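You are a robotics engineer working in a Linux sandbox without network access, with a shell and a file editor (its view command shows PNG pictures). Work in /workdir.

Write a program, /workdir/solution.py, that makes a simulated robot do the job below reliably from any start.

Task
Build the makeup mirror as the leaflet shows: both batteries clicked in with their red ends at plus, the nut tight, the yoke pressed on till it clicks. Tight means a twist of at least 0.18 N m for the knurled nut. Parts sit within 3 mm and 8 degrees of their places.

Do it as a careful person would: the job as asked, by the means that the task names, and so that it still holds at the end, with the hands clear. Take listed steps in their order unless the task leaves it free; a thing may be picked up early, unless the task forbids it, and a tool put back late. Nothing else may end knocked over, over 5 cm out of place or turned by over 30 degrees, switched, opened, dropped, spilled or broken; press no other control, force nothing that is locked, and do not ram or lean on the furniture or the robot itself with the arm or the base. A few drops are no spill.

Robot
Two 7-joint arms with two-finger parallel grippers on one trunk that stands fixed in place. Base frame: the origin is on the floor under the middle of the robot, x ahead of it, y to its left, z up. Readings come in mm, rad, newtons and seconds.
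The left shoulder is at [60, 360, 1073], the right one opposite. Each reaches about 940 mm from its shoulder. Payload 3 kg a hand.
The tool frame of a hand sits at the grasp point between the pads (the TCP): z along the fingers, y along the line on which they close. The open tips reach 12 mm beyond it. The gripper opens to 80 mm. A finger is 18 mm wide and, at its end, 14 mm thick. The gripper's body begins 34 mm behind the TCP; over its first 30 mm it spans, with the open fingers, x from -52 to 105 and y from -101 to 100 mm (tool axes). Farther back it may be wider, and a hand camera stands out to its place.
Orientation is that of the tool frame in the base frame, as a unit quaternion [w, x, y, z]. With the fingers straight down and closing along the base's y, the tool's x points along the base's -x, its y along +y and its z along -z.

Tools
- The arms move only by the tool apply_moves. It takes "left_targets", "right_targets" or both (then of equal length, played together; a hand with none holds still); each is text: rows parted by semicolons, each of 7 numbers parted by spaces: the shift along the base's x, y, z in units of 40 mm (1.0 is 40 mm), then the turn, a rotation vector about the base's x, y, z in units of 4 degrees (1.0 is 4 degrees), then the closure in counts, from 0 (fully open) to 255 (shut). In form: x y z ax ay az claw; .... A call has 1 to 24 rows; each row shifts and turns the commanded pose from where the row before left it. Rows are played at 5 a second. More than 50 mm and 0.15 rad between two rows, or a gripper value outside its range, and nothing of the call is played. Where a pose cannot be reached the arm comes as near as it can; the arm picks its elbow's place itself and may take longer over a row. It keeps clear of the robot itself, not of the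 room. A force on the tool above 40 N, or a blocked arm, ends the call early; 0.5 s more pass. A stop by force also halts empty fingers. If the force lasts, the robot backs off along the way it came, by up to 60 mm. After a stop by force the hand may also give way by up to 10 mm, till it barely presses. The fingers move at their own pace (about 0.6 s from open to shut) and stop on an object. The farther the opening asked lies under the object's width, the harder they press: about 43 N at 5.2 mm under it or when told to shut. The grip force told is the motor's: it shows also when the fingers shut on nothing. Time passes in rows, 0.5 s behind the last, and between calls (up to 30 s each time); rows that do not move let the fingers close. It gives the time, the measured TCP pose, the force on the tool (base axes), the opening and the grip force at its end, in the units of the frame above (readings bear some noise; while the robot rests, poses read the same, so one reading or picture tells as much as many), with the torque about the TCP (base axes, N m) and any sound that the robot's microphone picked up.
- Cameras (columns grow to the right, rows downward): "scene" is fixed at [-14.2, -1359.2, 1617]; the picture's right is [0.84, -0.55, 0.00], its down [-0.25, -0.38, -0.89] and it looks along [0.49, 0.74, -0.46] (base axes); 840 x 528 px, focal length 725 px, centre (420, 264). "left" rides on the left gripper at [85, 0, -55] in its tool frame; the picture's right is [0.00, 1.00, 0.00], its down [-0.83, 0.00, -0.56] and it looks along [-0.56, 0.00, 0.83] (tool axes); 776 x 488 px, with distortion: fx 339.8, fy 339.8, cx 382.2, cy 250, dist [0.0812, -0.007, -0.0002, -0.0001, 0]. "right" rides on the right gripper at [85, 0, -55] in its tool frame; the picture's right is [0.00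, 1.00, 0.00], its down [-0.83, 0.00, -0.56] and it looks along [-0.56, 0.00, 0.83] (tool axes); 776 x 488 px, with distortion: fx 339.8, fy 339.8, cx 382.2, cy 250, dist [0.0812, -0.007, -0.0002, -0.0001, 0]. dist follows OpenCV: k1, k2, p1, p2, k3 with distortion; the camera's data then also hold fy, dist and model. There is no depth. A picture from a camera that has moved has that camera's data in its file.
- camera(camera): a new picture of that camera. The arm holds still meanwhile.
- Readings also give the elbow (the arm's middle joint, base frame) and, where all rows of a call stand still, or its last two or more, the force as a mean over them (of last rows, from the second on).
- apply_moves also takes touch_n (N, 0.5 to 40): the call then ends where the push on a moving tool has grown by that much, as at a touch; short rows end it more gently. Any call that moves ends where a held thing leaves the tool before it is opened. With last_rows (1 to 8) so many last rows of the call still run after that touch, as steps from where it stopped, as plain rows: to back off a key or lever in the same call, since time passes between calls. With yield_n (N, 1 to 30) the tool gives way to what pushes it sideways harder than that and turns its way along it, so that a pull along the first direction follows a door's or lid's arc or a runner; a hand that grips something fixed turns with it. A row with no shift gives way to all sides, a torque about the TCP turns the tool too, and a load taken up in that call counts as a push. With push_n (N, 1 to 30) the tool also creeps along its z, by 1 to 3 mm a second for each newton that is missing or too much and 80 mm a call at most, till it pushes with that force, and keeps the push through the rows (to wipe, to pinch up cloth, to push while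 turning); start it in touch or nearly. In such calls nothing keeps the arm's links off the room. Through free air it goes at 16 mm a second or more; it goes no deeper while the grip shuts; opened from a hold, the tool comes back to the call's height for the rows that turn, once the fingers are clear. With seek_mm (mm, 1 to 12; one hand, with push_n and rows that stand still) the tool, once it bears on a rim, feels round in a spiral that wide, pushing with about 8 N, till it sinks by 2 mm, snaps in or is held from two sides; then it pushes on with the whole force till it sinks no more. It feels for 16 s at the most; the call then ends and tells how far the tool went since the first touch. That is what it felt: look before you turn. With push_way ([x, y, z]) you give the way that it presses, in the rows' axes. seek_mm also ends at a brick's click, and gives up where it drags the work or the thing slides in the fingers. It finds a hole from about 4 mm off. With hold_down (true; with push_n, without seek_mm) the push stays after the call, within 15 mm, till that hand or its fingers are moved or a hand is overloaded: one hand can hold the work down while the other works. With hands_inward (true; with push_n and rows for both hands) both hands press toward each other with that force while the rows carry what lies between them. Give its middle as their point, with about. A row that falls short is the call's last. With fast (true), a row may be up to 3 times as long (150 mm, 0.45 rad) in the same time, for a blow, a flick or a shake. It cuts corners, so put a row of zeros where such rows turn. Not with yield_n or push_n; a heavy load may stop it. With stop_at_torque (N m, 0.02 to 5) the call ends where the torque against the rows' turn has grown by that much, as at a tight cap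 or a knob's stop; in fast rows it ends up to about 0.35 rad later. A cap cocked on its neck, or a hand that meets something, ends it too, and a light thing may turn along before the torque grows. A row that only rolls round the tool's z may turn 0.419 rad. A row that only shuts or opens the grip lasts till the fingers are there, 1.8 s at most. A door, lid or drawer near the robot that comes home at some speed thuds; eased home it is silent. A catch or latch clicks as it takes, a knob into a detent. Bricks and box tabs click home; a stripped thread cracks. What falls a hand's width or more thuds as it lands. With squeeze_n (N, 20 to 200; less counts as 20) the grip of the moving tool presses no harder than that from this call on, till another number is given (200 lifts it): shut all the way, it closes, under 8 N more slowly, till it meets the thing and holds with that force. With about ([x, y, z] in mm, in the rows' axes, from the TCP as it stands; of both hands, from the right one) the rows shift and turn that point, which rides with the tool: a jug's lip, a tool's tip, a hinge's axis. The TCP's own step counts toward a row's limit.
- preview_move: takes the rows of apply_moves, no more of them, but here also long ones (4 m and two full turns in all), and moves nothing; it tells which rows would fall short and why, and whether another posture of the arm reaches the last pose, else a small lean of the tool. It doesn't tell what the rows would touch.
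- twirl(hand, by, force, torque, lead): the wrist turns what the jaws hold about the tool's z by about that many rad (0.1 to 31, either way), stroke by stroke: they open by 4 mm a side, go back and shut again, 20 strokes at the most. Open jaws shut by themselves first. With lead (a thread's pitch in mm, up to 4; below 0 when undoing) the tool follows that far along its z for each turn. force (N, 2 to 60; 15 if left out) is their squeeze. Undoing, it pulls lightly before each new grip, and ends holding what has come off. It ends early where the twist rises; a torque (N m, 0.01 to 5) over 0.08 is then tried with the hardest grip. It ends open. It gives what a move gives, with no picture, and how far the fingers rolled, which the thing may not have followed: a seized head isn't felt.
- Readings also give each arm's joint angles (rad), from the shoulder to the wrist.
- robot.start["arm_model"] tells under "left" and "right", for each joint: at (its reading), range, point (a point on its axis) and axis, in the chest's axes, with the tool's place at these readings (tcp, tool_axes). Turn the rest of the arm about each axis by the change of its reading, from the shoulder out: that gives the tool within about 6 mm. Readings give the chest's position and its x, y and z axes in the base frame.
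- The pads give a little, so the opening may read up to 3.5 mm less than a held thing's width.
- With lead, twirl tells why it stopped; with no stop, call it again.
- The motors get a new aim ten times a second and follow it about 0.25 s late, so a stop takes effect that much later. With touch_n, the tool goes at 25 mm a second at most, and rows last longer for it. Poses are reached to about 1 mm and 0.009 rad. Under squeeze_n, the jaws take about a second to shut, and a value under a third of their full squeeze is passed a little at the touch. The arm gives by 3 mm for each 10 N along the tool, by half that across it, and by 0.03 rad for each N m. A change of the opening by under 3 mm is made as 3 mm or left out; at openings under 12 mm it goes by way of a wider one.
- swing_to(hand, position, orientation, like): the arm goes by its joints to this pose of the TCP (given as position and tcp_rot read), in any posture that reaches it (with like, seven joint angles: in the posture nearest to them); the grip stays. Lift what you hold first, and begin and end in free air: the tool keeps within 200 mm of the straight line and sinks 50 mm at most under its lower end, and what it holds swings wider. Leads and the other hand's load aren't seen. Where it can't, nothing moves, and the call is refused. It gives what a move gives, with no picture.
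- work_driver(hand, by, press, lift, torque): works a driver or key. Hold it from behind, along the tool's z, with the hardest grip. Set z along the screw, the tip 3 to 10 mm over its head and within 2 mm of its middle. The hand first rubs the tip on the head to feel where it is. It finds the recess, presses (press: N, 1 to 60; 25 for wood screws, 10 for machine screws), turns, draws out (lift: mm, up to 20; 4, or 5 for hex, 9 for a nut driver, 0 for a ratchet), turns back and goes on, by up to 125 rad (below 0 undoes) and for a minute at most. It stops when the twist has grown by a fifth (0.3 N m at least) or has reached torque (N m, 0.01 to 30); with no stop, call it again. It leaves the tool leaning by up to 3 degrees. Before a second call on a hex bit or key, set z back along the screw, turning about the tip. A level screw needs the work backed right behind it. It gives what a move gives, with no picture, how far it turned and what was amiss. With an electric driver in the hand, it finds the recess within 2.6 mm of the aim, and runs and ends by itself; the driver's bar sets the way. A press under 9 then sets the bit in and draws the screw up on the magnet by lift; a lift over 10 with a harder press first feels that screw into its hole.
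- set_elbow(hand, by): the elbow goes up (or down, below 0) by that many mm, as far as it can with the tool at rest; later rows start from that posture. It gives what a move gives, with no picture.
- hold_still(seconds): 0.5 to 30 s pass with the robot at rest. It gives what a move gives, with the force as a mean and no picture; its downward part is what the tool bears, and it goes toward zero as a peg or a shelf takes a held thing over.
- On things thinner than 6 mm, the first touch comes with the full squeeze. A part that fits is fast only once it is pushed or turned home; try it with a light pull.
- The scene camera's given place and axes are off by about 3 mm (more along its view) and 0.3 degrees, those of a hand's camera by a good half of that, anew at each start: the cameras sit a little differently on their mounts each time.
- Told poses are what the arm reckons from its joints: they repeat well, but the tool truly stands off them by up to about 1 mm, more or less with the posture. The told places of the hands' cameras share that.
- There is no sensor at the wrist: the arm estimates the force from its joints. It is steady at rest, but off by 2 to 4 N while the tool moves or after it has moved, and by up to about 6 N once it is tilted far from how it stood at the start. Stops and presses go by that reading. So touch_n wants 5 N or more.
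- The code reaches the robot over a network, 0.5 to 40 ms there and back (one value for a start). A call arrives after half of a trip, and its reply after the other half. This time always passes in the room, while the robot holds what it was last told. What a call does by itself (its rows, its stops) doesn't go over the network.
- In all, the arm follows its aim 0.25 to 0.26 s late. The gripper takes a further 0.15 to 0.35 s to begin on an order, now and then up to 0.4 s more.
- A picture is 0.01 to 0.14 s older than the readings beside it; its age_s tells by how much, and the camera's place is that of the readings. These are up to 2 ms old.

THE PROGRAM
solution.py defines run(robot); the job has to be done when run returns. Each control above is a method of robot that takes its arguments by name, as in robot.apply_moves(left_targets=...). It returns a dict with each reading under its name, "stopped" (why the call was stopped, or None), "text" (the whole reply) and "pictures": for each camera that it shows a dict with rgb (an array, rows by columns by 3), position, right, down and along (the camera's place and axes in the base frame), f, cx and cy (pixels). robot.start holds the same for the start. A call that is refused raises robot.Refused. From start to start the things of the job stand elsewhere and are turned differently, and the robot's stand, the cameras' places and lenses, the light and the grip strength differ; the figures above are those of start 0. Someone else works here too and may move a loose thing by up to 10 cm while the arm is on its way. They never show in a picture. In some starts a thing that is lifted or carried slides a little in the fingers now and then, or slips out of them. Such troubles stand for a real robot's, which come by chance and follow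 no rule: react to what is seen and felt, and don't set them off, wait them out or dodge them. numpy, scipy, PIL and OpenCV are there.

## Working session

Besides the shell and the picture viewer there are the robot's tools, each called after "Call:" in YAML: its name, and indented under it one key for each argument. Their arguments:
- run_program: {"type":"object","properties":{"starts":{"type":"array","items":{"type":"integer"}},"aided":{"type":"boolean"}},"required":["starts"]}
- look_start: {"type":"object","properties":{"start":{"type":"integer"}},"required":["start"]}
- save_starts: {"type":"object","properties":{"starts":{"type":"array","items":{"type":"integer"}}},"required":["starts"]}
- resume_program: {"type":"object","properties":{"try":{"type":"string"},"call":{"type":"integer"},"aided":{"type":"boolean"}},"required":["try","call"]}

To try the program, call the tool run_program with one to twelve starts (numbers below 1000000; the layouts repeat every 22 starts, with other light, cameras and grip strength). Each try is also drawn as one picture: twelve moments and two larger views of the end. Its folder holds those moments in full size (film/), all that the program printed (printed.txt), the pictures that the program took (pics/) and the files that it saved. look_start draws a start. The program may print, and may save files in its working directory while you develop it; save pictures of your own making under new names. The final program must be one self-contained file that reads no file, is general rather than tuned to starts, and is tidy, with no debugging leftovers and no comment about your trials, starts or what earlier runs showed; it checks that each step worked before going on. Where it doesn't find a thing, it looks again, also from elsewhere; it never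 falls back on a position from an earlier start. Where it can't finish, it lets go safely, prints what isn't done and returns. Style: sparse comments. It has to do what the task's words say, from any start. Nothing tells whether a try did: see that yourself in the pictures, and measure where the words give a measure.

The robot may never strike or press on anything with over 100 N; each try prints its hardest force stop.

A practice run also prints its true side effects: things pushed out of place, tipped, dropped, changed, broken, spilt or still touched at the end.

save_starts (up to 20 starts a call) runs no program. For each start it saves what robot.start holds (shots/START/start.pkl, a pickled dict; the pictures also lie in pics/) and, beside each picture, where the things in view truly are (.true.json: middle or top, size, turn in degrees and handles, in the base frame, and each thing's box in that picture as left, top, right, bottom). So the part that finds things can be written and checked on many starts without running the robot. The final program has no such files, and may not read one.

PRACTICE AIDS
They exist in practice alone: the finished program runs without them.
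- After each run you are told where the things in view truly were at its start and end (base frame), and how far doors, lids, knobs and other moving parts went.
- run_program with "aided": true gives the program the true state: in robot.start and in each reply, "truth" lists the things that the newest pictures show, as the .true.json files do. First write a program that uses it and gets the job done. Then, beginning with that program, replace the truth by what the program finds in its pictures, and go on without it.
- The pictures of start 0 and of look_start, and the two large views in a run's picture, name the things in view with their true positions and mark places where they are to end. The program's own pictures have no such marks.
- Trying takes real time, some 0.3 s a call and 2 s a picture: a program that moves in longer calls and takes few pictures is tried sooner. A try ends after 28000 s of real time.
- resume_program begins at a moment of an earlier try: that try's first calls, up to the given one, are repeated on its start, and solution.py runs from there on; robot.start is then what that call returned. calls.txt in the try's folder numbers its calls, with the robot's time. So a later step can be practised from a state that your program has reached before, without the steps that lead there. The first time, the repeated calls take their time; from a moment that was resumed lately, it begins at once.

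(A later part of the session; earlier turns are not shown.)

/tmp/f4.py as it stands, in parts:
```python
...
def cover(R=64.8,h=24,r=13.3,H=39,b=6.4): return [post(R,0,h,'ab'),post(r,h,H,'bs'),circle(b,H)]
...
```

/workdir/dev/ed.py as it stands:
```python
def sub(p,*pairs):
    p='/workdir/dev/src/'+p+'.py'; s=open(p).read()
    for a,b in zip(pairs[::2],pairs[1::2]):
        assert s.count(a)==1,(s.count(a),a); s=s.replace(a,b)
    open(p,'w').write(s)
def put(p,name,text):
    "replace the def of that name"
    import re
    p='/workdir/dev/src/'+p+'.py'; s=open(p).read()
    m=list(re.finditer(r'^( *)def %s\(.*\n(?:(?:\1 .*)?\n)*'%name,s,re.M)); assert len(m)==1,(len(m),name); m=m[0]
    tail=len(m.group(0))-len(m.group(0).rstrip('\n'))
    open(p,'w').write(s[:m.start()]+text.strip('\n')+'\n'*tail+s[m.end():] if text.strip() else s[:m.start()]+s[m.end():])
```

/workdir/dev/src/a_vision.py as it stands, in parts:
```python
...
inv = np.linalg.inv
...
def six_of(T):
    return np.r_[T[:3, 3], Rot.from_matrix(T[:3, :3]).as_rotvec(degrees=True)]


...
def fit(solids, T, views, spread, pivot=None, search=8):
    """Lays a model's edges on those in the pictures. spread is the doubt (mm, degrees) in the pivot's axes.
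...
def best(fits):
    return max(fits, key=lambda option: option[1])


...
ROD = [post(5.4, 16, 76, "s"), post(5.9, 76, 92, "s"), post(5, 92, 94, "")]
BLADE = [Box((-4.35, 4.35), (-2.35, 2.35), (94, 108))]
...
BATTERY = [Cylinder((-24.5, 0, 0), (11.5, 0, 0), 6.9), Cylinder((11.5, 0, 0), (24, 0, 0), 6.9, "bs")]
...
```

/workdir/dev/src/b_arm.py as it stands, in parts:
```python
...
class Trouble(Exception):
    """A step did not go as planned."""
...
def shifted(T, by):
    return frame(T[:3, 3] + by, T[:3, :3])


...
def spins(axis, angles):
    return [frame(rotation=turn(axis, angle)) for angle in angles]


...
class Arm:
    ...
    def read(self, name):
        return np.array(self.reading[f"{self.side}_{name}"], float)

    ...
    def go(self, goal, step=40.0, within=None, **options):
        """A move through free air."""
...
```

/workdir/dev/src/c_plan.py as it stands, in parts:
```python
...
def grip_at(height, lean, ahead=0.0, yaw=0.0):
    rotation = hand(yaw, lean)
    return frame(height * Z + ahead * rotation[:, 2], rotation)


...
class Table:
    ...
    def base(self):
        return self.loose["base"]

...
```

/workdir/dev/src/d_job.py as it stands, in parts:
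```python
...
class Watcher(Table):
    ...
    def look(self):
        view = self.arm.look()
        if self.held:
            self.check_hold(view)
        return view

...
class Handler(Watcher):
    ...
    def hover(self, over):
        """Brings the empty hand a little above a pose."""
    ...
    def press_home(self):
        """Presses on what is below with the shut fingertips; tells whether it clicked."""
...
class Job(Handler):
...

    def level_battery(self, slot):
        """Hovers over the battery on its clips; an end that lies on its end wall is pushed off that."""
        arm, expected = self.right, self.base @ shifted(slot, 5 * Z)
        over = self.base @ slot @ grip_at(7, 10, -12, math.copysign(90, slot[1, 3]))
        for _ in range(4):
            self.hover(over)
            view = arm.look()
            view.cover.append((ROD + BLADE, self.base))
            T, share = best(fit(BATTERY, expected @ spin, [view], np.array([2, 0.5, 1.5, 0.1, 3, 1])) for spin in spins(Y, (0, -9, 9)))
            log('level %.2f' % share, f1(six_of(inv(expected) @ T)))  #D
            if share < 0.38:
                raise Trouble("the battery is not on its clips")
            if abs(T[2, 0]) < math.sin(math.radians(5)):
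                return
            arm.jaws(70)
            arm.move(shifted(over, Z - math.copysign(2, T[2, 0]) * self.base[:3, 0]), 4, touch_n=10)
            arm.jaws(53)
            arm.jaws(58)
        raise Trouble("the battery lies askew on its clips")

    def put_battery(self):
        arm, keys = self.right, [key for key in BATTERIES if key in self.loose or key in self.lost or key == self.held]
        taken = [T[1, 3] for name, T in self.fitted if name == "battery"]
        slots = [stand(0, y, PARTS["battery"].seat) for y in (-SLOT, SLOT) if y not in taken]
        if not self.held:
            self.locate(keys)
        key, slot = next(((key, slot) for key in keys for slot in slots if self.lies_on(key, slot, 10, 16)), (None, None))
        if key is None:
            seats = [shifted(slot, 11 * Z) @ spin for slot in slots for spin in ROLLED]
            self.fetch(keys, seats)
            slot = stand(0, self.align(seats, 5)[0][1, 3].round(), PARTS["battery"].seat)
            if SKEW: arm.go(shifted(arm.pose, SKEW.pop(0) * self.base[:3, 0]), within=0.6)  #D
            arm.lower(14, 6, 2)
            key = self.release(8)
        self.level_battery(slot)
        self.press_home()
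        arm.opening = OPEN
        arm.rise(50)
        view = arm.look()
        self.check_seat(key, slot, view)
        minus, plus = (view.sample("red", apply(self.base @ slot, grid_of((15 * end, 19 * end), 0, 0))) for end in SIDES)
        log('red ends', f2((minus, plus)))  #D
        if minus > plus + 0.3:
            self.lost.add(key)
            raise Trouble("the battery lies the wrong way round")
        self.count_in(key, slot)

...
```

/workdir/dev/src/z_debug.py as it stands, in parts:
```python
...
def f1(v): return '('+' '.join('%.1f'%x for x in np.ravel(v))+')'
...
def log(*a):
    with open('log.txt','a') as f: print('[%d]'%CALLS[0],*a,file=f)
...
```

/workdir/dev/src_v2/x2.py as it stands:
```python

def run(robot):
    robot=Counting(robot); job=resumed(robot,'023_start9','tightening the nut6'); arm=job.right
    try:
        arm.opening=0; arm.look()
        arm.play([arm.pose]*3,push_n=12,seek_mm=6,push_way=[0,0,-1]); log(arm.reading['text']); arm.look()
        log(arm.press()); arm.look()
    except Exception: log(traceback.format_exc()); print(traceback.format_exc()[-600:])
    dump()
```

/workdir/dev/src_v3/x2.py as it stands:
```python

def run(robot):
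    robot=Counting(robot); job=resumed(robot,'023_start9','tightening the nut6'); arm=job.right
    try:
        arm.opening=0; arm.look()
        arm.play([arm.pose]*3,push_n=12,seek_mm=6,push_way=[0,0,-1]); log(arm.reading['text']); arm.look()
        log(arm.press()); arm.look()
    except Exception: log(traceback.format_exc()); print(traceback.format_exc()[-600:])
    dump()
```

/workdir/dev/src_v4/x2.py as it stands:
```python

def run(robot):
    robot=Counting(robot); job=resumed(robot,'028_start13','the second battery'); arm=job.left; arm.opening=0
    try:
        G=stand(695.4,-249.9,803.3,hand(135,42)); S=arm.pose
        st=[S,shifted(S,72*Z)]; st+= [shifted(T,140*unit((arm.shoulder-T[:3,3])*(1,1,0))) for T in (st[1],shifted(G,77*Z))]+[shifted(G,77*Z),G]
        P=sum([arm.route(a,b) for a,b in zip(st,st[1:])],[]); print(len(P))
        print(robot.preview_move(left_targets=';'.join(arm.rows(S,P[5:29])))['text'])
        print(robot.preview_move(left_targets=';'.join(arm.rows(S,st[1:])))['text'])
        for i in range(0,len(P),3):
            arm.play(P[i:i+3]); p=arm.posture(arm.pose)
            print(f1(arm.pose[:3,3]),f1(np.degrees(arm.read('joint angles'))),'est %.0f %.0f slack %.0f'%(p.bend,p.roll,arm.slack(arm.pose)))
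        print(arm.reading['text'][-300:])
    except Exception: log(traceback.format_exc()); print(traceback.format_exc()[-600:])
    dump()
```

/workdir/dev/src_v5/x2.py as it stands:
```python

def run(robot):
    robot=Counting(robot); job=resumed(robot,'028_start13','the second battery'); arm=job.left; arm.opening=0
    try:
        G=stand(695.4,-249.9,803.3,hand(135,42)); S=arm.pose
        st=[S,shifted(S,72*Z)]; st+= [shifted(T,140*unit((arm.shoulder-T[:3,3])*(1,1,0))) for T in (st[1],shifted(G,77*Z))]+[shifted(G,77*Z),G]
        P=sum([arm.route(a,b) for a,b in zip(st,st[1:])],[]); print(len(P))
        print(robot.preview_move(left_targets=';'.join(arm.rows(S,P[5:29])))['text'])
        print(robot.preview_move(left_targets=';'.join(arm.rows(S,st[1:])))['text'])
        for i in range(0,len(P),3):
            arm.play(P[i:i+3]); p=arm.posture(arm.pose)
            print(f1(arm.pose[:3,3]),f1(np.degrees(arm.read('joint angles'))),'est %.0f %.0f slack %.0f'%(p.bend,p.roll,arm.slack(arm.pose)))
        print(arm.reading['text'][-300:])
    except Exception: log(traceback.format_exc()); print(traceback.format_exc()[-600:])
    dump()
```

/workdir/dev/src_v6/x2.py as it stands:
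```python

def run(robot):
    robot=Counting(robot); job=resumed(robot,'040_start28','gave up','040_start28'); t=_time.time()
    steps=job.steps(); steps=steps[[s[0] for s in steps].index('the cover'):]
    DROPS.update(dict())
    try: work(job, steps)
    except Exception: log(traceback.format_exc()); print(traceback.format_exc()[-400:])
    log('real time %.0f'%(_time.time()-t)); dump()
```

```bash
cd /workdir; cat dev/src/b_arm.py; cat dev/src/x3.py dev/src/x1.py dev/src/z_debug.py dev/src/e_run.py; cat dev/ed.py dev/mk dev/sm dev/lg
```

```text
# ---------------------------------------------------------------- arms

DOWN = np.diag([-1.0, 1.0, -1.0])
OPEN = 80.0
Posture = collections.namedtuple("Posture", "wrist forearm pin bend roll")


class Trouble(Exception):
    """A step did not go as planned."""


def hand(yaw, lean=0.0, roll=0.0):
    """Fingers down with the camera toward yaw + 180; lean raises the camera's side."""
    return turn(Z, yaw) @ turn(X, roll) @ turn(Y, lean) @ DOWN


def shifted(T, by):
    return frame(T[:3, 3] + by, T[:3, :3])


def lifted(T, by):
    """A hand pose drawn back as steeply as it can be without a finger crossing the gap between them."""
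    return shifted(T, by * unit(Z - T[2, 1] * T[:3, 1]))


def spins(axis, angles):
    return [frame(rotation=turn(axis, angle)) for angle in angles]


def tilt_and_yaw(T):
    axis = np.cross(-Z, T[:3, 2])
    tilt = unit(axis) * math.atan2(norm(axis), -T[2, 2])
    return tilt, heading(-Rot.from_rotvec(-tilt).apply(T[:3, 0]))


def gap(A, B):
    return norm(A[:3, 3] - B[:3, 3]), norm(six_of(inv(A) @ B)[3:])


class Arm:
    def __init__(self, robot, side):
        self.robot, self.side, self.reading, self.opening = robot, side, robot.start, OPEN
        chest = frame(robot.start["chest position"], np.transpose(robot.start["chest axes"]))
        self.shoulder = apply(chest, robot.start["arm_model"][side]["point"][0])
        model = robot.start["arm_model"][side]
        self.roll_range = np.sort(np.degrees(model["range"][6]) * np.dot(model["axis"][6], model["tool_axes"][2]))
        self.mount = inv(self.pose) @ camera_pose(robot.start["pictures"][side])
        self.first_shot = robot.start["pictures"][side], self.pose
        self.calibrated, self.wood, self.clicked = False, None, False

    def read(self, name):
        return np.array(self.reading[f"{self.side}_{name}"], float)

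    @property
    def pose(self):
        return frame(self.read("position"), Rot.from_quat(np.roll(self.read("tcp_rot"), -1)).as_matrix())

    @property
    def width(self):
        return float(self.read("grip_width"))

    def posture(self, T):
        """Estimates the wrist's centre, the directions of the forearm and the wrist's pin, and its bend and roll."""
        flange, z = apply(T, (0, 0, -207)), T[:3, 2]
        wrist = flange - 88 * unit(flange - self.shoulder)
        for _ in range(3):
            span = wrist - self.shoulder
            length = min(max(norm(span), 100), 719)
            corner = math.acos((length ** 2 + 393 ** 2 - 327 ** 2) / (2 * length * 393)) + 0.21
            across_arm = unit(cross(Z, span))
            forearm = (math.cos(corner) * span + math.sin(corner) * cross(across_arm, span)) / norm(span)
            pin = cross(forearm, z)
            sign = 1 if pin @ across_arm > -0.3 * norm(pin) else -1
            pin = sign * unit(pin)
            wrist = flange - 88 * cross(z, pin)
        bend = sign * math.degrees(math.acos(np.clip(forearm @ z, -1, 1)))
        roll = math.degrees(math.atan2(cross(pin, T[:3, 1]) @ z, pin @ T[:3, 1]))
        middle = self.roll_range.mean()
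        return Posture(wrist, forearm, pin, bend, middle + wrap(roll - middle))

    def slack(self, T):
        """How far a pose lies inside the arm's reach; below 0 it is out of reach."""
        wrist, _, _, bend, roll = self.posture(T)
        # With the wrist nearly straight, the forearm takes over some of the roll.
        spare_roll = min(roll - self.roll_range[0], self.roll_range[1] - roll) - 5 + max(0, 25 - abs(bend))
        return min(714 - norm(wrist - self.shoulder), bend + 10, 3 * spare_roll)

    def route(self, start, goal, step=40.0, other_way=False):
        """Poses from start to goal, turning the way round that keeps the wrist in its range."""
        (tilt0, yaw0), (tilt1, yaw1) = tilt_and_yaw(start), tilt_and_yaw(goal)
        radial0, radial1 = (heading(T[:3, 3] - self.shoulder) for T in (start, goal))
        wanted = radial1 - radial0 - (self.posture(goal).roll - self.posture(start).roll)
        swing = wrap(yaw1 - yaw0)
        if abs(swing) > 20:
            swing += 360 * round((wanted - swing) / 360)
        swing -= other_way * math.copysign(360, swing)
        shift = goal[:3, 3] - start[:3, 3]
        tilting = np.degrees(tilt1 - tilt0)
        angle = max(norm(tilting + swing * Rot.from_rotvec(tilt).apply(Z)) for tilt in (tilt0, tilt1))
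        count = math.ceil(max(norm(shift) / step, max(angle, math.hypot(swing, norm(tilting))) / 8, 1))
        speeds = np.r_[0.3, 0.7, np.ones(count - 2), 0.7, 0.3] if count > 1 else np.ones(1)
        return [frame(start[:3, 3] + k * shift, Rot.from_rotvec(tilt0 + k * (tilt1 - tilt0)).as_matrix()
                      @ hand(yaw0 + k * swing)) for k in np.cumsum(speeds) / speeds.sum()]

    def rows(self, start, poses):
        claw = round(255 * (1 - self.opening / OPEN))
        for a, b in zip([start] + poses, poses):
            spin = Rot.from_matrix(b[:3, :3] @ a[:3, :3].T).as_rotvec(degrees=True)
            yield " ".join(f"{v:.4f}" for v in np.r_[(b[:3, 3] - a[:3, 3]) / 40, spin / 4]) + f" {claw}"

    def misses(self, poses):
        """Asks the robot where along the poses the arm would fall short; counts from the end, which is 0."""
        poses = poses[::-math.ceil(len(poses) / 24)][::-1]
        try:
            text = self.robot.preview_move(**{f"{self.side}_targets": ";".join(self.rows(self.pose, poses))})["text"]
        except self.robot.Refused:
            return [0]
        listed = re.search(r"fall short: rows? ([\d, ]+)", text)
        if listed: log('preview', text[:200])  #D
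        return [len(poses) - int(row) for row in re.findall(r"\d+", listed[1])] if listed else []

    def reaches(self, *goals, by=()):
        """Whether the arm would get to each of the goals in turn, after going by some poses."""
        poses = list(by)
        for goal in goals:
            poses += self.route(poses[-1] if poses else self.pose, goal)
            if 0 in self.misses(poses):
                return False
        return True

    def play(self, poses, **options):
        """Moves through the poses; gives why the robot stopped early, or None."""
        rows = list(self.rows(self.pose, poses))
        for i in range(0, len(rows), 24):
            self.reading = self.robot.apply_moves(**{f"{self.side}_targets": ";".join(rows[i:i + 24])}, **options)
            self.clicked |= bool(re.search(r"^heard.*(snap|click)", self.reading["text"], re.M))
            if self.reading["stopped"]:
                break
        log_move(self, poses[-1], len(rows), options)  #D
        return self.reading["stopped"]

    def move(self, goal, step=40.0, **options):
        return self.play(self.route(self.pose, goal, step), **options)

    def go(self, goal, step=40.0, within=None, **options):
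        """A move through free air."""
        for _ in range(3):
            stopped = self.move(goal, step, **options)
            if stopped:
                raise Trouble(stopped)
            distance, angle = gap(self.pose, goal)
            if distance < (within or 3) and angle < (within or 2) or max(distance, angle) > 15:
                break
        if distance > 4 or angle > 3:
            raise Trouble("a pose was out of reach")

    def lower(self, depth, force=8, step=4.0):
        """Goes straight down till it touches something; tells whether it did."""
        return bool(self.move(shifted(self.pose, -depth * Z), step, touch_n=force))

    def rise(self, height, step=20.0):
        stopped = self.move(shifted(self.pose, height * Z), step)
        if stopped:
            raise Trouble(stopped)

    def spin(self, degrees, step=20.0, **options):
        """Turns the downward hand about its own axis, anticlockwise from above."""
        count = math.ceil(abs(degrees) / step + 1e-6)
        speeds = np.r_[0.4, np.ones(count), 0.4]
        return self.play([self.pose @ spin for spin in spins(-Z, degrees * np.cumsum(speeds) / speeds.sum())], **options)

    def seek(self):
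        """Feels round for the hole under a part that bears on a rim."""
        self.play([self.pose] * 3, push_n=10, seek_mm=6, push_way=[0, 0, -1])

    def press(self):
        """Presses straight down, harder each time, till something has clicked; tells whether it has."""
        for force, step in ((24, 1.2), (32, 1.2), (39, 1.2), (39, 2.5), (39, 4)):
            self.lower(22, force, step)
            if self.clicked:
                return True
        return False

    def untwist(self):
        """Brings the joints back to their usual posture, high over the table."""
        self.rise(max(1100 - self.pose[2, 3], 10))
        self.reading = self.robot.swing_to(hand=self.side, position=[620, math.copysign(220, self.shoulder[1]), 1120],
                                           orientation=[0, 0, 1, 0], like=list(self.robot.start[f"{self.side}_joint angles"]))
        log_move(self, self.pose, 0, {'swing': np.degrees(self.read("joint angles")).round()})  #D

    def jaws(self, opening):
        self.opening = opening
        self.play([self.pose] * 2)
        return self.width

    def view_of(self, picture, tool):
        return View(picture, tool @ self.mount, tool, [(fingers(self.width), tool)], self.wood)

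    def look(self):
        view = self.view_of(self.robot.camera(camera=self.side)["pictures"][self.side], self.pose)
        note_view(view, self)  #D
        return view

    def calibrate(self, picture, tool):
        """Corrects the camera's mount by where the open fingers show in a picture."""
        camera = tool @ self.mount
        seen, share = fit(PADS, tool, [View(picture, camera, tool)], np.array([1.5, 1.5, 2.5, 0.15, 0.15, 0.15]), camera, 30)
        log('calib', self.side, f2(six_of(inv(tool) @ seen)), '%.2f' % share)  #D
        if share > 0.65:
            self.mount, self.calibrated = inv(seen) @ camera, True

def run(robot):
    robot=Counting(robot); job=Job(robot); t=_time.time()
    k=int(abs(robot.start['right_position'][0])*10)%3
    SKEW.extend([(3,-3),(-2.5,2.5),(4.5,-4.5)][k]); print(SKEW)
    try: work(job, job.steps()[:4])
    except Exception: log(traceback.format_exc()); print(traceback.format_exc()[-400:])
    log('real time %.0f'%(_time.time()-t)); dump()

def run(robot):
    robot=Counting(robot); job=Job(robot); t=_time.time()
    rng=np.random.default_rng(int(abs(robot.start['right_position'][0])*10)+SEED)
    for n in STRESS: DROPS[n]=[rng.uniform(*SPAN)]
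    try: work(job, job.steps())
    except Exception: log(traceback.format_exc()); print(traceback.format_exc()[-400:])
    log('real time %.0f'%(_time.time()-t)); dump()
STRESS=(); SPAN=(.15,.95); SEED=3


import pickle, traceback, time as _time
def extra(r): return [l[:120] for l in r['text'].split('\n') if not l.startswith(('left','right','chest','time','head pan','stops so'))]
def f1(v): return '('+' '.join('%.1f'%x for x in np.ravel(v))+')'
def f2(v): return '('+' '.join('%.2f'%x for x in np.ravel(v))+')'
CALLS=[0]; JOINTS=[]; FITS=[]; VIEWS=[]; STATES={}
def log(*a):
    with open('log.txt','a') as f: print('[%d]'%CALLS[0],*a,file=f)
def log_move(arm,goal,n,options):
    e=arm.pose[:3,3]-goal[:3,3]
    log('  mv',arm.side[0],'t%.0f'%arm.reading['time_s'],n,f1(arm.pose[:3,3]),'y%.0f'%tilt_and_yaw(arm.pose)[1],'e',f1(e),'%.1f'%gap(arm.pose,goal)[1],'F',f1(arm.read('ft_force')),'Tz %.2f'%arm.read('wrist_torque')[2],'w%.1f'%arm.width,' '.join('%s=%s'%kv for kv in options.items()),extra(arm.reading) or '')
TN=dict(leaflet='mirror leaflet',base='mirror base',head='mirror head',yoke='yoke',cover='battery cover',battery='battery',nut='knurled nut',column='column')
MID=dict(base=54.5,cover=19.5,column=12.5,nut=6,yoke=45.5,head=0,battery=0,leaflet=0)
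def note_pose(tag,key,T,robot):
    if 'rest' in key: return log(tag,key,f1(T[:3,3]),'%.1f'%heading(T[:,0]),[(t['centre'],t['yaw'],t['tilt']) for t in robot.truth if t['name']=='mirror rest'])
    n=key.split()[0]; c=apply(T,MID[n]*Z); t=[t for t in robot.truth if t['name']==TN[n]]; s=''
    if t and n!='leaflet':
        t=min(t,key=lambda t:norm(c-t['centre'])); s='err '+f1(c-t['centre'])+('' if n in ROUND else ' yaw %.1f'%((heading(T[:,0])-t['yaw']+90)%180-90))
    log(tag,key,f1(T[:3,3]),'%.1f'%heading(T[:,0]),s)
def note_view(view,arm):
    view.call=CALLS[0]; VIEWS.append(dict(call=CALLS[0],side=arm.side,pose=view.pose,tool=view.tool,width=arm.width,at=view.picture['position'],truth=arm.robot.truth))
    log('look',arm.side[0],'|'.join('%s %s y%d t%d'%(t['name'].split()[-1],f1(t['centre']).replace('.0',''),t['yaw'],t['tilt']) for t in arm.robot.truth if 'rest' not in t['name'] and 'leaf' not in t['name'] and norm(np.array(t['centre'])-view.tool[:3,3])<170))
def note_fit(name,view,T0,T,share,solids=None):
    FITS.append(dict(name=name,call=getattr(view,'call',0),T0=T0,T=T,share=share))
def dump():
    pickle.dump(dict(joints=JOINTS,fits=FITS,views=VIEWS,states=STATES),open('dbg.pkl','wb'))
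def save_state(job,tag):
    STATES[tag]=pickle.loads(pickle.dumps(dict(call=CALLS[0],job={k:(tuple(v) if k=='grip' and v else v) for k,v in job.__dict__.items() if k not in('robot','left','right','views','arm')},active=job.arm.side,views=[(v.picture,v.pose,v.tool) for v in job.views] if tag.startswith('looking') else None,arms={a.side:dict(wood=a.wood,calibrated=a.calibrated,mount=a.mount,opening=a.opening,shoulder=a.shoulder,roll_range=a.roll_range) for a in(job.left,job.right)})))
    log('=====',tag)
def note_nut(job):
    y={t['name']:t['yaw'] for t in job.robot.truth}
    if 'knurled nut' in y and 'mirror base' in y: log('nut rel %.0f'%((y['mirror base']-y['knurled nut'])%360),'base',y['mirror base'])
DROPS={}; SKEW=[]
def drop_test(job,poses):
    n=job.held and kind(job.held)
    if DROPS.get(n) and len(poses)>6:
        k=max(1,round(DROPS[n].pop(0)*len(poses))); arm=job.arm; arm.play(poses[:k]); arm.jaws(min(80,arm.width+12)); arm.jaws(0); log('DROPPED',n,f1(arm.pose[:3,3])); raise Trouble('dropped on purpose')
    return poses
class Counting:
    def __init__(s,r): s._r=r; s.start=r.start; s.Refused=r.Refused; s.truth=r.start.get('truth',[])
    def __getattr__(s,n):
        f=getattr(s._r,n)
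        def g(**k):
            CALLS[0]+=1; r=f(**k)
            if 'right_joint angles' in r: JOINTS.append({k:v for k,v in r.items() if k.split('_',1)[-1] in ('position','tcp_rot','joint angles','elbow')}|dict(call=CALLS[0]))
            if r.get('truth'): s.truth=r['truth']
            return r
        return g
def resumed(robot,run,tag,root=None):
    st=pickle.load(open('/workdir/runs/%s/dbg.pkl'%run,'rb'))['states'][tag]
    job=Job.__new__(Job); job.robot=robot; job.mishaps=[]; job.aim=None; job.__dict__.update(st['job']); CALLS[0]=st['call']; job.grip=job.grip and Grip(*job.grip)
    for side in('left','right'):
        a=Arm.__new__(Arm); a.robot=robot; a.side=side; a.clicked=False; a.__dict__.update(st['arms'][side]); setattr(job,side,a)
    job.arm=getattr(job,st['active']); job.views=[View(*v) for v in pickle.load(open('/workdir/runs/%s/dbg.pkl'%(root or run),'rb'))['states']['looking over the table']['views']]
    r=robot.hold_still(seconds=0.5); job.left.reading=job.right.reading=r
    return job


def run(robot):
    job = Job(robot)
    work(job, job.steps())
def sub(p,*pairs):
    p='/workdir/dev/src/'+p+'.py'; s=open(p).read()
    for a,b in zip(pairs[::2],pairs[1::2]):
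        assert s.count(a)==1,(s.count(a),a); s=s.replace(a,b)
    open(p,'w').write(s)
def put(p,name,text):
    "replace the def of that name"
    import re
    p='/workdir/dev/src/'+p+'.py'; s=open(p).read()
    m=list(re.finditer(r'^( *)def %s\(.*\n(?:(?:\1 .*)?\n)*'%name,s,re.M)); assert len(m)==1,(len(m),name); m=m[0]
    tail=len(m.group(0))-len(m.group(0).rstrip('\n'))
    open(p,'w').write(s[:m.start()]+text.strip('\n')+'\n'*tail+s[m.end():] if text.strip() else s[:m.start()]+s[m.end():])
#!/bin/bash
cd /workdir; python3 dev/build.py a_vision a2_parts b_arm c_plan d_job ${1:-x1}
#!/bin/bash
# sm RUN : per-start summary
for d in /workdir/runs/$1*; do echo "== $(basename $d)"; grep -E "${2:-TROUBLE|Traceback|Error|poor|real time|click|left to go|seat |wall|base goes|confirm|turn 0}" $d/log.txt | grep -v " mv " | sed -E 's/ \([0-9. -]+\) [-0-9.]+ err/ err/' | cut -c1-110 | tr '\n' ';' | sed 's/;\[/; [/g'; echo; done
#!/bin/bash
# lg RUN [from-pattern] : compact log
d=$(ls -d /workdir/runs/$1*|head -1)
sed -n "/${2:-.}/,\$p" $d/log.txt | sed -E "s/ \(right hand\)| \(left hand\)//; s/the force on the tool changed by as much as was asked.*/touch/; s/(look .).*(\|[^|]*)$/\1 ..\2/; s/push_way=\[0, 0, -1\]//" | cut -c1-${3:-170}
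```

```bash
cd /workdir; grep -h "\] level" runs/049*/log.txt | awk '{print $3}' | sort | uniq -c | head -30; grep -n "level\|TROUBLE" runs/049_start68/log.txt | head -20 | cut -c1-150; cat dev/src/x2.py
```

```text
      1 0.23
      1 0.74
      9 0.75
     13 0.76
      9 0.77
      6 0.78
     18 0.79
     14 0.80
     12 0.81
      3 0.82
     10 0.83
     19 0.84
      9 0.85
     13 0.86
     14 0.87
      2 0.88
      5 0.89
68:[42] level 0.23 (-1.0 0.5 -3.1 -0.0 -0.7 -0.0)
69:[42] TROUBLE the first battery the battery is not on its clips
119:[87] level 0.84 (-0.6 0.6 1.2 0.1 -10.0 -0.8)
127:[94] level 0.86 (-0.4 0.6 1.0 0.1 -10.0 -0.7)
136:[102] level 0.83 (-0.4 0.7 1.4 0.1 -10.1 -0.7)
144:[109] level 0.84 (-0.6 0.7 1.2 0.0 -10.0 -0.6)
149:[113] TROUBLE the first battery the battery lies askew on its clips
171:[132] level 0.86 (-0.3 0.6 1.3 0.1 -10.2 -0.7)
179:[139] level 0.84 (-0.4 0.7 1.2 0.1 -10.0 -0.7)
187:[146] level 0.86 (-0.4 0.6 1.1 0.1 -10.0 -0.7)
195:[153] level 0.84 (-0.5 0.6 1.2 0.0 -9.7 -0.5)
200:[157] TROUBLE the first battery the battery lies askew on its clips
207:[164] level 0.83 (-0.2 0.6 1.3 0.1 -10.0 -0.7)
215:[171] level 0.84 (-0.5 0.6 1.1 0.0 -10.2 -0.6)
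224:[179] level 0.84 (-0.4 0.5 1.0 0.0 -10.0 -0.6)
233:[187] level 0.85 (-0.7 0.7 1.1 0.1 -10.2 -0.7)
238:[191] TROUBLE the first battery the battery lies askew on its clips
248:[201] level 0.85 (-0.8 0.6 1.0 0.0 -10.2 -0.6)
256:[208] level 0.83 (-0.5 0.7 1.3 0.1 -10.1 -0.7)
265:[216] level 0.85 (-0.6 0.7 1.1 0.0 -10.1 -0.5)

def run(robot):
    robot=Counting(robot); job=Job(robot); arm=job.right
    def state(tag):
        v=arm.look(); b=[t for t in robot.truth if t['name']=='mirror base'][0]
        t=min([t for t in robot.truth if t['name']=='battery'],key=lambda t:norm(np.array(t['centre'])-arm.pose[:3,3]))
        print(tag,t['centre'],t['yaw'],b['centre'],b['yaw']); return v,b,t
    arm.opening=arm.width
    v,b,t=state('before')
    E=frame(t['centre'],turn(Z,b['yaw'])); v.cover.append((ROD+BLADE,frame((*b['centre'][:2],740))))
    T,s=best(fit(BATTERY,E@spin,[v],np.array([2,1,2,.1,3,1])) for spin in spins(Y,(0,-11,11)))
    arm.go(shifted(arm.pose,math.copysign(10,T[2,0])*E[:3,0]+2*Z),within=1)
    print('slope %.2f'%T[2,0],job.press_home()); arm.jaws(60); state('after')
```

```bash
cd /workdir; python3 - <<'E'
exec(open('dev/ed.py').read())
put('d_job','level_battery','''
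    def click_in(self, slot):
        """Presses a battery into its clips; one that lies aslant, on an end wall, is pressed toward its high end."""
        arm, expected = self.right, self.base @ shifted(slot, 5 * Z)
        self.hover(self.base @ slot @ grip_at(7, 10, -12, math.copysign(90, slot[1, 3])))
        view = arm.look()
        view.cover.append((ROD + BLADE, self.base))
        T, share = best(fit(BATTERY, expected @ spin, [view], np.array([2, 0.5, 1.5, 0.1, 3, 1])) for spin in spins(Y, (0, -9, 9)))
        log('level %.2f' % share, f1(six_of(inv(expected) @ T)))  #D
        if share < 0.38:
            raise Trouble("the battery is not on its clips")
        if abs(T[2, 0]) > math.sin(math.radians(5)):
            arm.go(shifted(arm.pose, math.copysign(10, T[2, 0]) * self.base[:3, 0] + 2 * Z), within=1)
        self.press_home()
''')
sub('d_job','''        self.level_battery(slot)
        self.press_home()
''','''        self.click_in(slot)
''')
E
dev/mk x3; sed -n 300,313p dev/src/d_job.py
```

```text
2055 lines
    def pick(self, key, grip):
        arm, name, points = self.arm, kind(key), self.obstacles(key)
        pose = self.aim = self.loose[key] @ grip.pose
        arm.opening = self.widest(arm, [lifted(pose, up) for up in (22, 45, 70, 100)], grip.width, points)
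        self.travel(lifted(pose, 70), pose)
        pose = self.follow(key, pose, arm.look(), 15)
        arm.go(lifted(pose, 22), step=20)
        pose = self.follow(key, pose, arm.look(), 4)
        arm.jaws(min(grip.width + 28, self.widest(arm, [pose, lifted(pose, 11)], grip.width, points)))
        self.lost.add(key)
        arm.go(pose, step=5, within=1.2, touch_n=10)
        width = arm.jaws(0)
        if abs(width - grip.width) > 2:
            raise Trouble(f"the grip on the {name} failed")
```

Call:
run_program:
  starts: [68,69,73,76,78,80]
  aided: true

```text
start 68: the program ran to its end; ended at 119 s after 88 calls; force stops 0; side effects: none; picture: runs/053_start68/film.png
truly, at the start (base frame, mm): mirror base middle [740.0, -76.0, 794.0], turned -114.0 degrees; battery cover middle [643.0, 217.0, 759.0], turned 168.0 degrees; column middle [597.0, -88.0, 752.0], turned -48.0 degrees; mirror head middle [770.0, -533.0, 813.0], turned -81.0 degrees; battery middle [485.0, 14.0, 755.0], turned -94.0 degrees; battery middle [529.0, 10.0, 755.0], turned 86.0 degrees; knurled nut middle [756.0, 86.0, 746.0], turned 45.0 degrees; yoke middle [582.0, -342.0, 797.0], turned -100.0 degrees; yoke rest middle [582.0, -342.0, 752.0], turned -100.0 degrees; battery rest middle [507.0, 12.0, 746.0], turned -94.0 degrees
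truly, at the end (base frame, mm): mirror base middle [740.0, -76.0, 794.0], turned -114.0 degrees; battery cover middle [643.0, 217.0, 759.0], turned 168.0 degrees; column middle [597.0, -88.0, 752.0], turned -48.0 degrees; mirror head middle [770.0, -533.0, 813.0], turned -81.0 degrees; battery middle [765.0, -87.0, 767.0], turned -113.0 degrees; battery middle [716.0, -65.0, 767.0], turned -114.0 degrees; knurled nut middle [756.0, 86.0, 746.0], turned 45.0 degrees; yoke middle [582.0, -342.0, 797.0], turned -100.0 degrees; yoke rest middle [582.0, -342.0, 752.0], turned -100.0 degrees
[-2.5, 2.5]
The mirror is built.

start 69: the program ran to its end; ended at 122 s after 90 calls; force stops 0; side effects: none; picture: runs/053_start69/film.png
truly, at the start (base frame, mm): mirror base middle [674.0, -212.0, 794.0], turned -101.0 degrees; battery cover middle [723.0, 16.0, 759.0], turned -101.0 degrees; column middle [566.0, -121.0, 752.0], turned 26.0 degrees; mirror head middle [774.0, -492.0, 813.0], turned -81.0 degrees; battery middle [552.0, -18.0, 755.0], turned -90.0 degrees; battery middle [596.0, -18.0, 755.0], turned 90.0 degrees; knurled nut middle [590.0, 173.0, 746.0], turned -120.0 degrees; yoke middle [596.0, -417.0, 797.0], turned -103.0 degrees; yoke rest middle [596.0, -417.0, 752.0], turned -103.0 degrees; battery rest middle [574.0, -18.0, 746.0], turned -90.0 degrees; mirror rest middle [774.0, -492.0, 779.0], turned -81.0 degrees
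truly, at the end (base frame, mm): mirror base middle [674.0, -212.0, 794.0], turned -101.0 degrees; battery cover middle [723.0, 16.0, 759.0], turned -101.0 degrees; column middle [566.0, -121.0, 752.0], turned 26.0 degrees; mirror head middle [774.0, -492.0, 813.0], turned -81.0 degrees; battery middle [701.0, -217.0, 767.0], turned -102.0 degrees; battery middle [648.0, -207.0, 767.0], turned -101.0 degrees; knurled nut middle [590.0, 173.0, 746.0], turned -120.0 degrees; yoke middle [596.0, -417.0, 797.0], turned -103.0 degrees; yoke rest middle [596.0, -417.0, 752.0], turned -103.0 degrees
[-2.5, 2.5]
The mirror is built.

start 73: the program ran to its end; ended at 359 s after 310 calls; force stops 0; side effects: none; picture: runs/053_start73/film.png
truly, at the start (base frame, mm): mirror base middle [783.0, -191.0, 794.0], turned -130.0 degrees; battery cover middle [680.0, 264.0, 759.0], turned 67.0 degrees; column middle [785.0, 50.0, 752.0], turned 140.0 degrees; mirror head middle [837.0, -406.0, 813.0], turned -69.0 degrees; battery middle [663.0, 19.0, 755.0], turned -53.0 degrees; battery middle [698.0, 45.0, 755.0], turned 127.0 degrees; knurled nut middle [548.0, 128.0, 746.0], turned 151.0 degrees; yoke middle [582.0, -273.0, 797.0], turned -78.0 degrees; yoke rest middle [582.0, -273.0, 752.0], turned -78.0 degrees; battery rest middle [680.0, 32.0, 746.0], turned -53.0 degrees
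truly, at the end (base frame, mm): mirror base middle [712.0, -262.0, 794.0], turned -129.0 degrees; battery cover middle [680.0, 264.0, 759.0], turned 67.0 degrees; column middle [785.0, 50.0, 752.0], turned 140.0 degrees; mirror head middle [837.0, -406.0, 813.0], turned -69.0 degrees; battery middle [733.0, -279.0, 767.0], turned -130.0 degrees; battery middle [691.0, -245.0, 767.0], turned -130.0 degrees; knurled nut middle [548.0, 128.0, 746.0], turned 151.0 degrees; yoke middle [582.0, -273.0, 797.0], turned -78.0 degrees; yoke rest middle [582.0, -273.0, 752.0], turned -78.0 degrees
[4.5, -4.5]
the second battery: stopped in row 5 (right hand): the held thing left the tool; the comma
the second battery: the battery is not on its clips
the second battery: the battery could not be gripped where it was
the second battery: the battery could not be gripped where it was
The mirror is built.

start 76: the program ran to its end; ended at 159 s after 120 calls; force stops 0; side effects: none; picture: runs/053_start76/film.png
truly, at the start (base frame, mm): mirror base middle [738.0, -209.0, 794.0], turned 2.0 degrees; battery cover middle [781.0, 86.0, 759.0], turned 95.0 degrees; column middle [643.0, -235.0, 752.0], turned 101.0 degrees; mirror head middle [847.0, -400.0, 813.0], turned -98.0 degrees; battery middle [571.0, 15.0, 755.0], turned -94.0 degrees; battery middle [615.0, 12.0, 755.0], turned 86.0 degrees; knurled nut middle [667.0, 197.0, 746.0], turned 63.0 degrees; yoke middle [610.0, -363.0, 797.0], turned -118.0 degrees; battery rest middle [593.0, 14.0, 746.0], turned -94.0 degrees; yoke rest middle [610.0, -363.0, 752.0], turned -118.0 degrees; mirror rest middle [847.0, -400.0, 779.0], turned -98.0 degrees
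truly, at the end (base frame, mm): mirror base middle [738.0, -209.0, 794.0], turned 2.0 degrees; battery cover middle [781.0, 86.0, 759.0], turned 95.0 degrees; column middle [643.0, -235.0, 752.0], turned 101.0 degrees; mirror head middle [847.0, -400.0, 813.0], turned -98.0 degrees; battery middle [739.0, -235.0, 767.0], turned 2.0 degrees; battery middle [737.0, -182.0, 767.0], turned 1.0 degrees; knurled nut middle [667.0, 197.0, 746.0], turned 63.0 degrees; yoke middle [610.0, -363.0, 797.0], turned -118.0 degrees; yoke rest middle [610.0, -363.0, 752.0], turned -118.0 degrees
[-2.5, 2.5]
the second battery: stopped in row 12 (right hand): the held thing left the tool; the comm
The mirror is built.

start 78: the program ran to its end; ended at 442 s after 396 calls; force stops 3, the hardest at 48 N; side effects: none; picture: runs/053_start78/film.png
truly, at the start (base frame, mm): mirror base middle [698.0, -190.0, 794.0], turned -177.0 degrees; battery cover middle [699.0, 260.0, 759.0], turned -5.0 degrees; column middle [637.0, -59.0, 752.0], turned -178.0 degrees; mirror head middle [695.0, -435.0, 813.0], turned -62.0 degrees; battery middle [629.0, 100.0, 755.0], turned -119.0 degrees; battery middle [667.0, 78.0, 755.0], turned 61.0 degrees; knurled nut middle [525.0, 222.0, 746.0], turned 68.0 degrees; yoke middle [525.0, -286.0, 797.0], turned -98.0 degrees; yoke rest middle [525.0, -286.0, 752.0], turned -98.0 degrees; mirror rest middle [695.0, -435.0, 779.0], turned -62.0 degrees; battery rest middle [648.0, 89.0, 746.0], turned -119.0 degrees
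truly, at the end (base frame, mm): mirror base middle [735.0, -184.0, 794.0], turned 177.0 degrees; battery cover middle [699.0, 260.0, 759.0], turned -5.0 degrees; column middle [637.0, -59.0, 752.0], turned -178.0 degrees; mirror head middle [695.0, -435.0, 813.0], turned -62.0 degrees; battery middle [736.0, -157.0, 767.0], turned 177.0 degrees; battery middle [734.0, -211.0, 774.0], turned 178.0 degrees; knurled nut middle [525.0, 222.0, 746.0], turned 68.0 degrees; yoke middle [525.0, -286.0, 797.0], turned -98.0 degrees; mirror rest middle [695.0, -435.0, 779.0], turned -62.0 degrees; yoke rest middle [525.0, -286.0, 752.0], turned -98.0 degrees
[4.5, -4.5]
the second battery: the battery is not on its clips
the second battery: stopped in row 20 (right hand): the force on the tool passed its limit
the second battery: stopped in row 1 (right hand): the force on the tool passed its limit 
the second battery: stopped in row 5 (right hand): the force on the tool changed by as muc
the second battery: stopped in row 7 (right hand): the force on the tool changed by as muc
the second battery: stopped in row 7 (right hand): the force on the tool changed by as muc
the second battery: the grip on the battery failed
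the second battery: stopped in row 7 (right hand): the force on the tool changed by as muc
the second battery: stopped in row 6 (right hand): the force on the tool changed by as muc
the second battery: the grip on the battery failed
Not done: the second battery

start 80: the program ran to its end; ended at 421 s after 363 calls; force stops 0; side effects: none; picture: runs/053_start80/film.png
truly, at the start (base frame, mm): mirror base middle [772.0, -267.0, 794.0], turned 180.0 degrees; battery cover middle [603.0, -152.0, 759.0], turned -88.0 degrees; column middle [784.0, -86.0, 752.0], turned 49.0 degrees; mirror head middle [831.0, -477.0, 813.0], turned -90.0 degrees; battery middle [693.0, 65.0, 755.0], turned -126.0 degrees; battery middle [729.0, 39.0, 755.0], turned 54.0 degrees; knurled nut middle [562.0, 210.0, 746.0], turned 111.0 degrees; yoke middle [629.0, -481.0, 797.0], turned -60.0 degrees; battery rest middle [711.0, 52.0, 746.0], turned -126.0 degrees; yoke rest middle [629.0, -481.0, 752.0], turned -60.0 degrees; mirror leaflet middle [931.0, 174.0, 873.0], turned -104.0 degrees
truly, at the end (base frame, mm): mirror base middle [765.0, -271.0, 794.0], turned 176.0 degrees; battery cover middle [603.0, -152.0, 759.0], turned -88.0 degrees; column middle [784.0, -86.0, 752.0], turned 49.0 degrees; mirror head middle [831.0, -477.0, 813.0], turned -90.0 degrees; battery middle [763.0, -298.0, 767.0], turned 176.0 degrees; battery middle [776.0, -264.0, 763.0], turned 135.0 degrees; knurled nut middle [562.0, 210.0, 746.0], turned 111.0 degrees; yoke middle [629.0, -481.0, 797.0], turned -60.0 degrees; yoke rest middle [629.0, -481.0, 752.0], turned -60.0 degrees
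[3, -3]
the second battery: the battery is not on its clips
the second battery: the battery could not be gripped where it was
the second battery: the grip on the battery failed
the second battery: the grip on the battery failed
the second battery: the grip on the battery failed
the second battery: the battery could not be gripped where it was
the second battery: the battery could not be gripped where it was
the second battery: the battery could not be gripped where it was
the second battery: the battery could not be gripped where it was
the second battery: the battery could not be gripped where it was
Not done: the second battery
```

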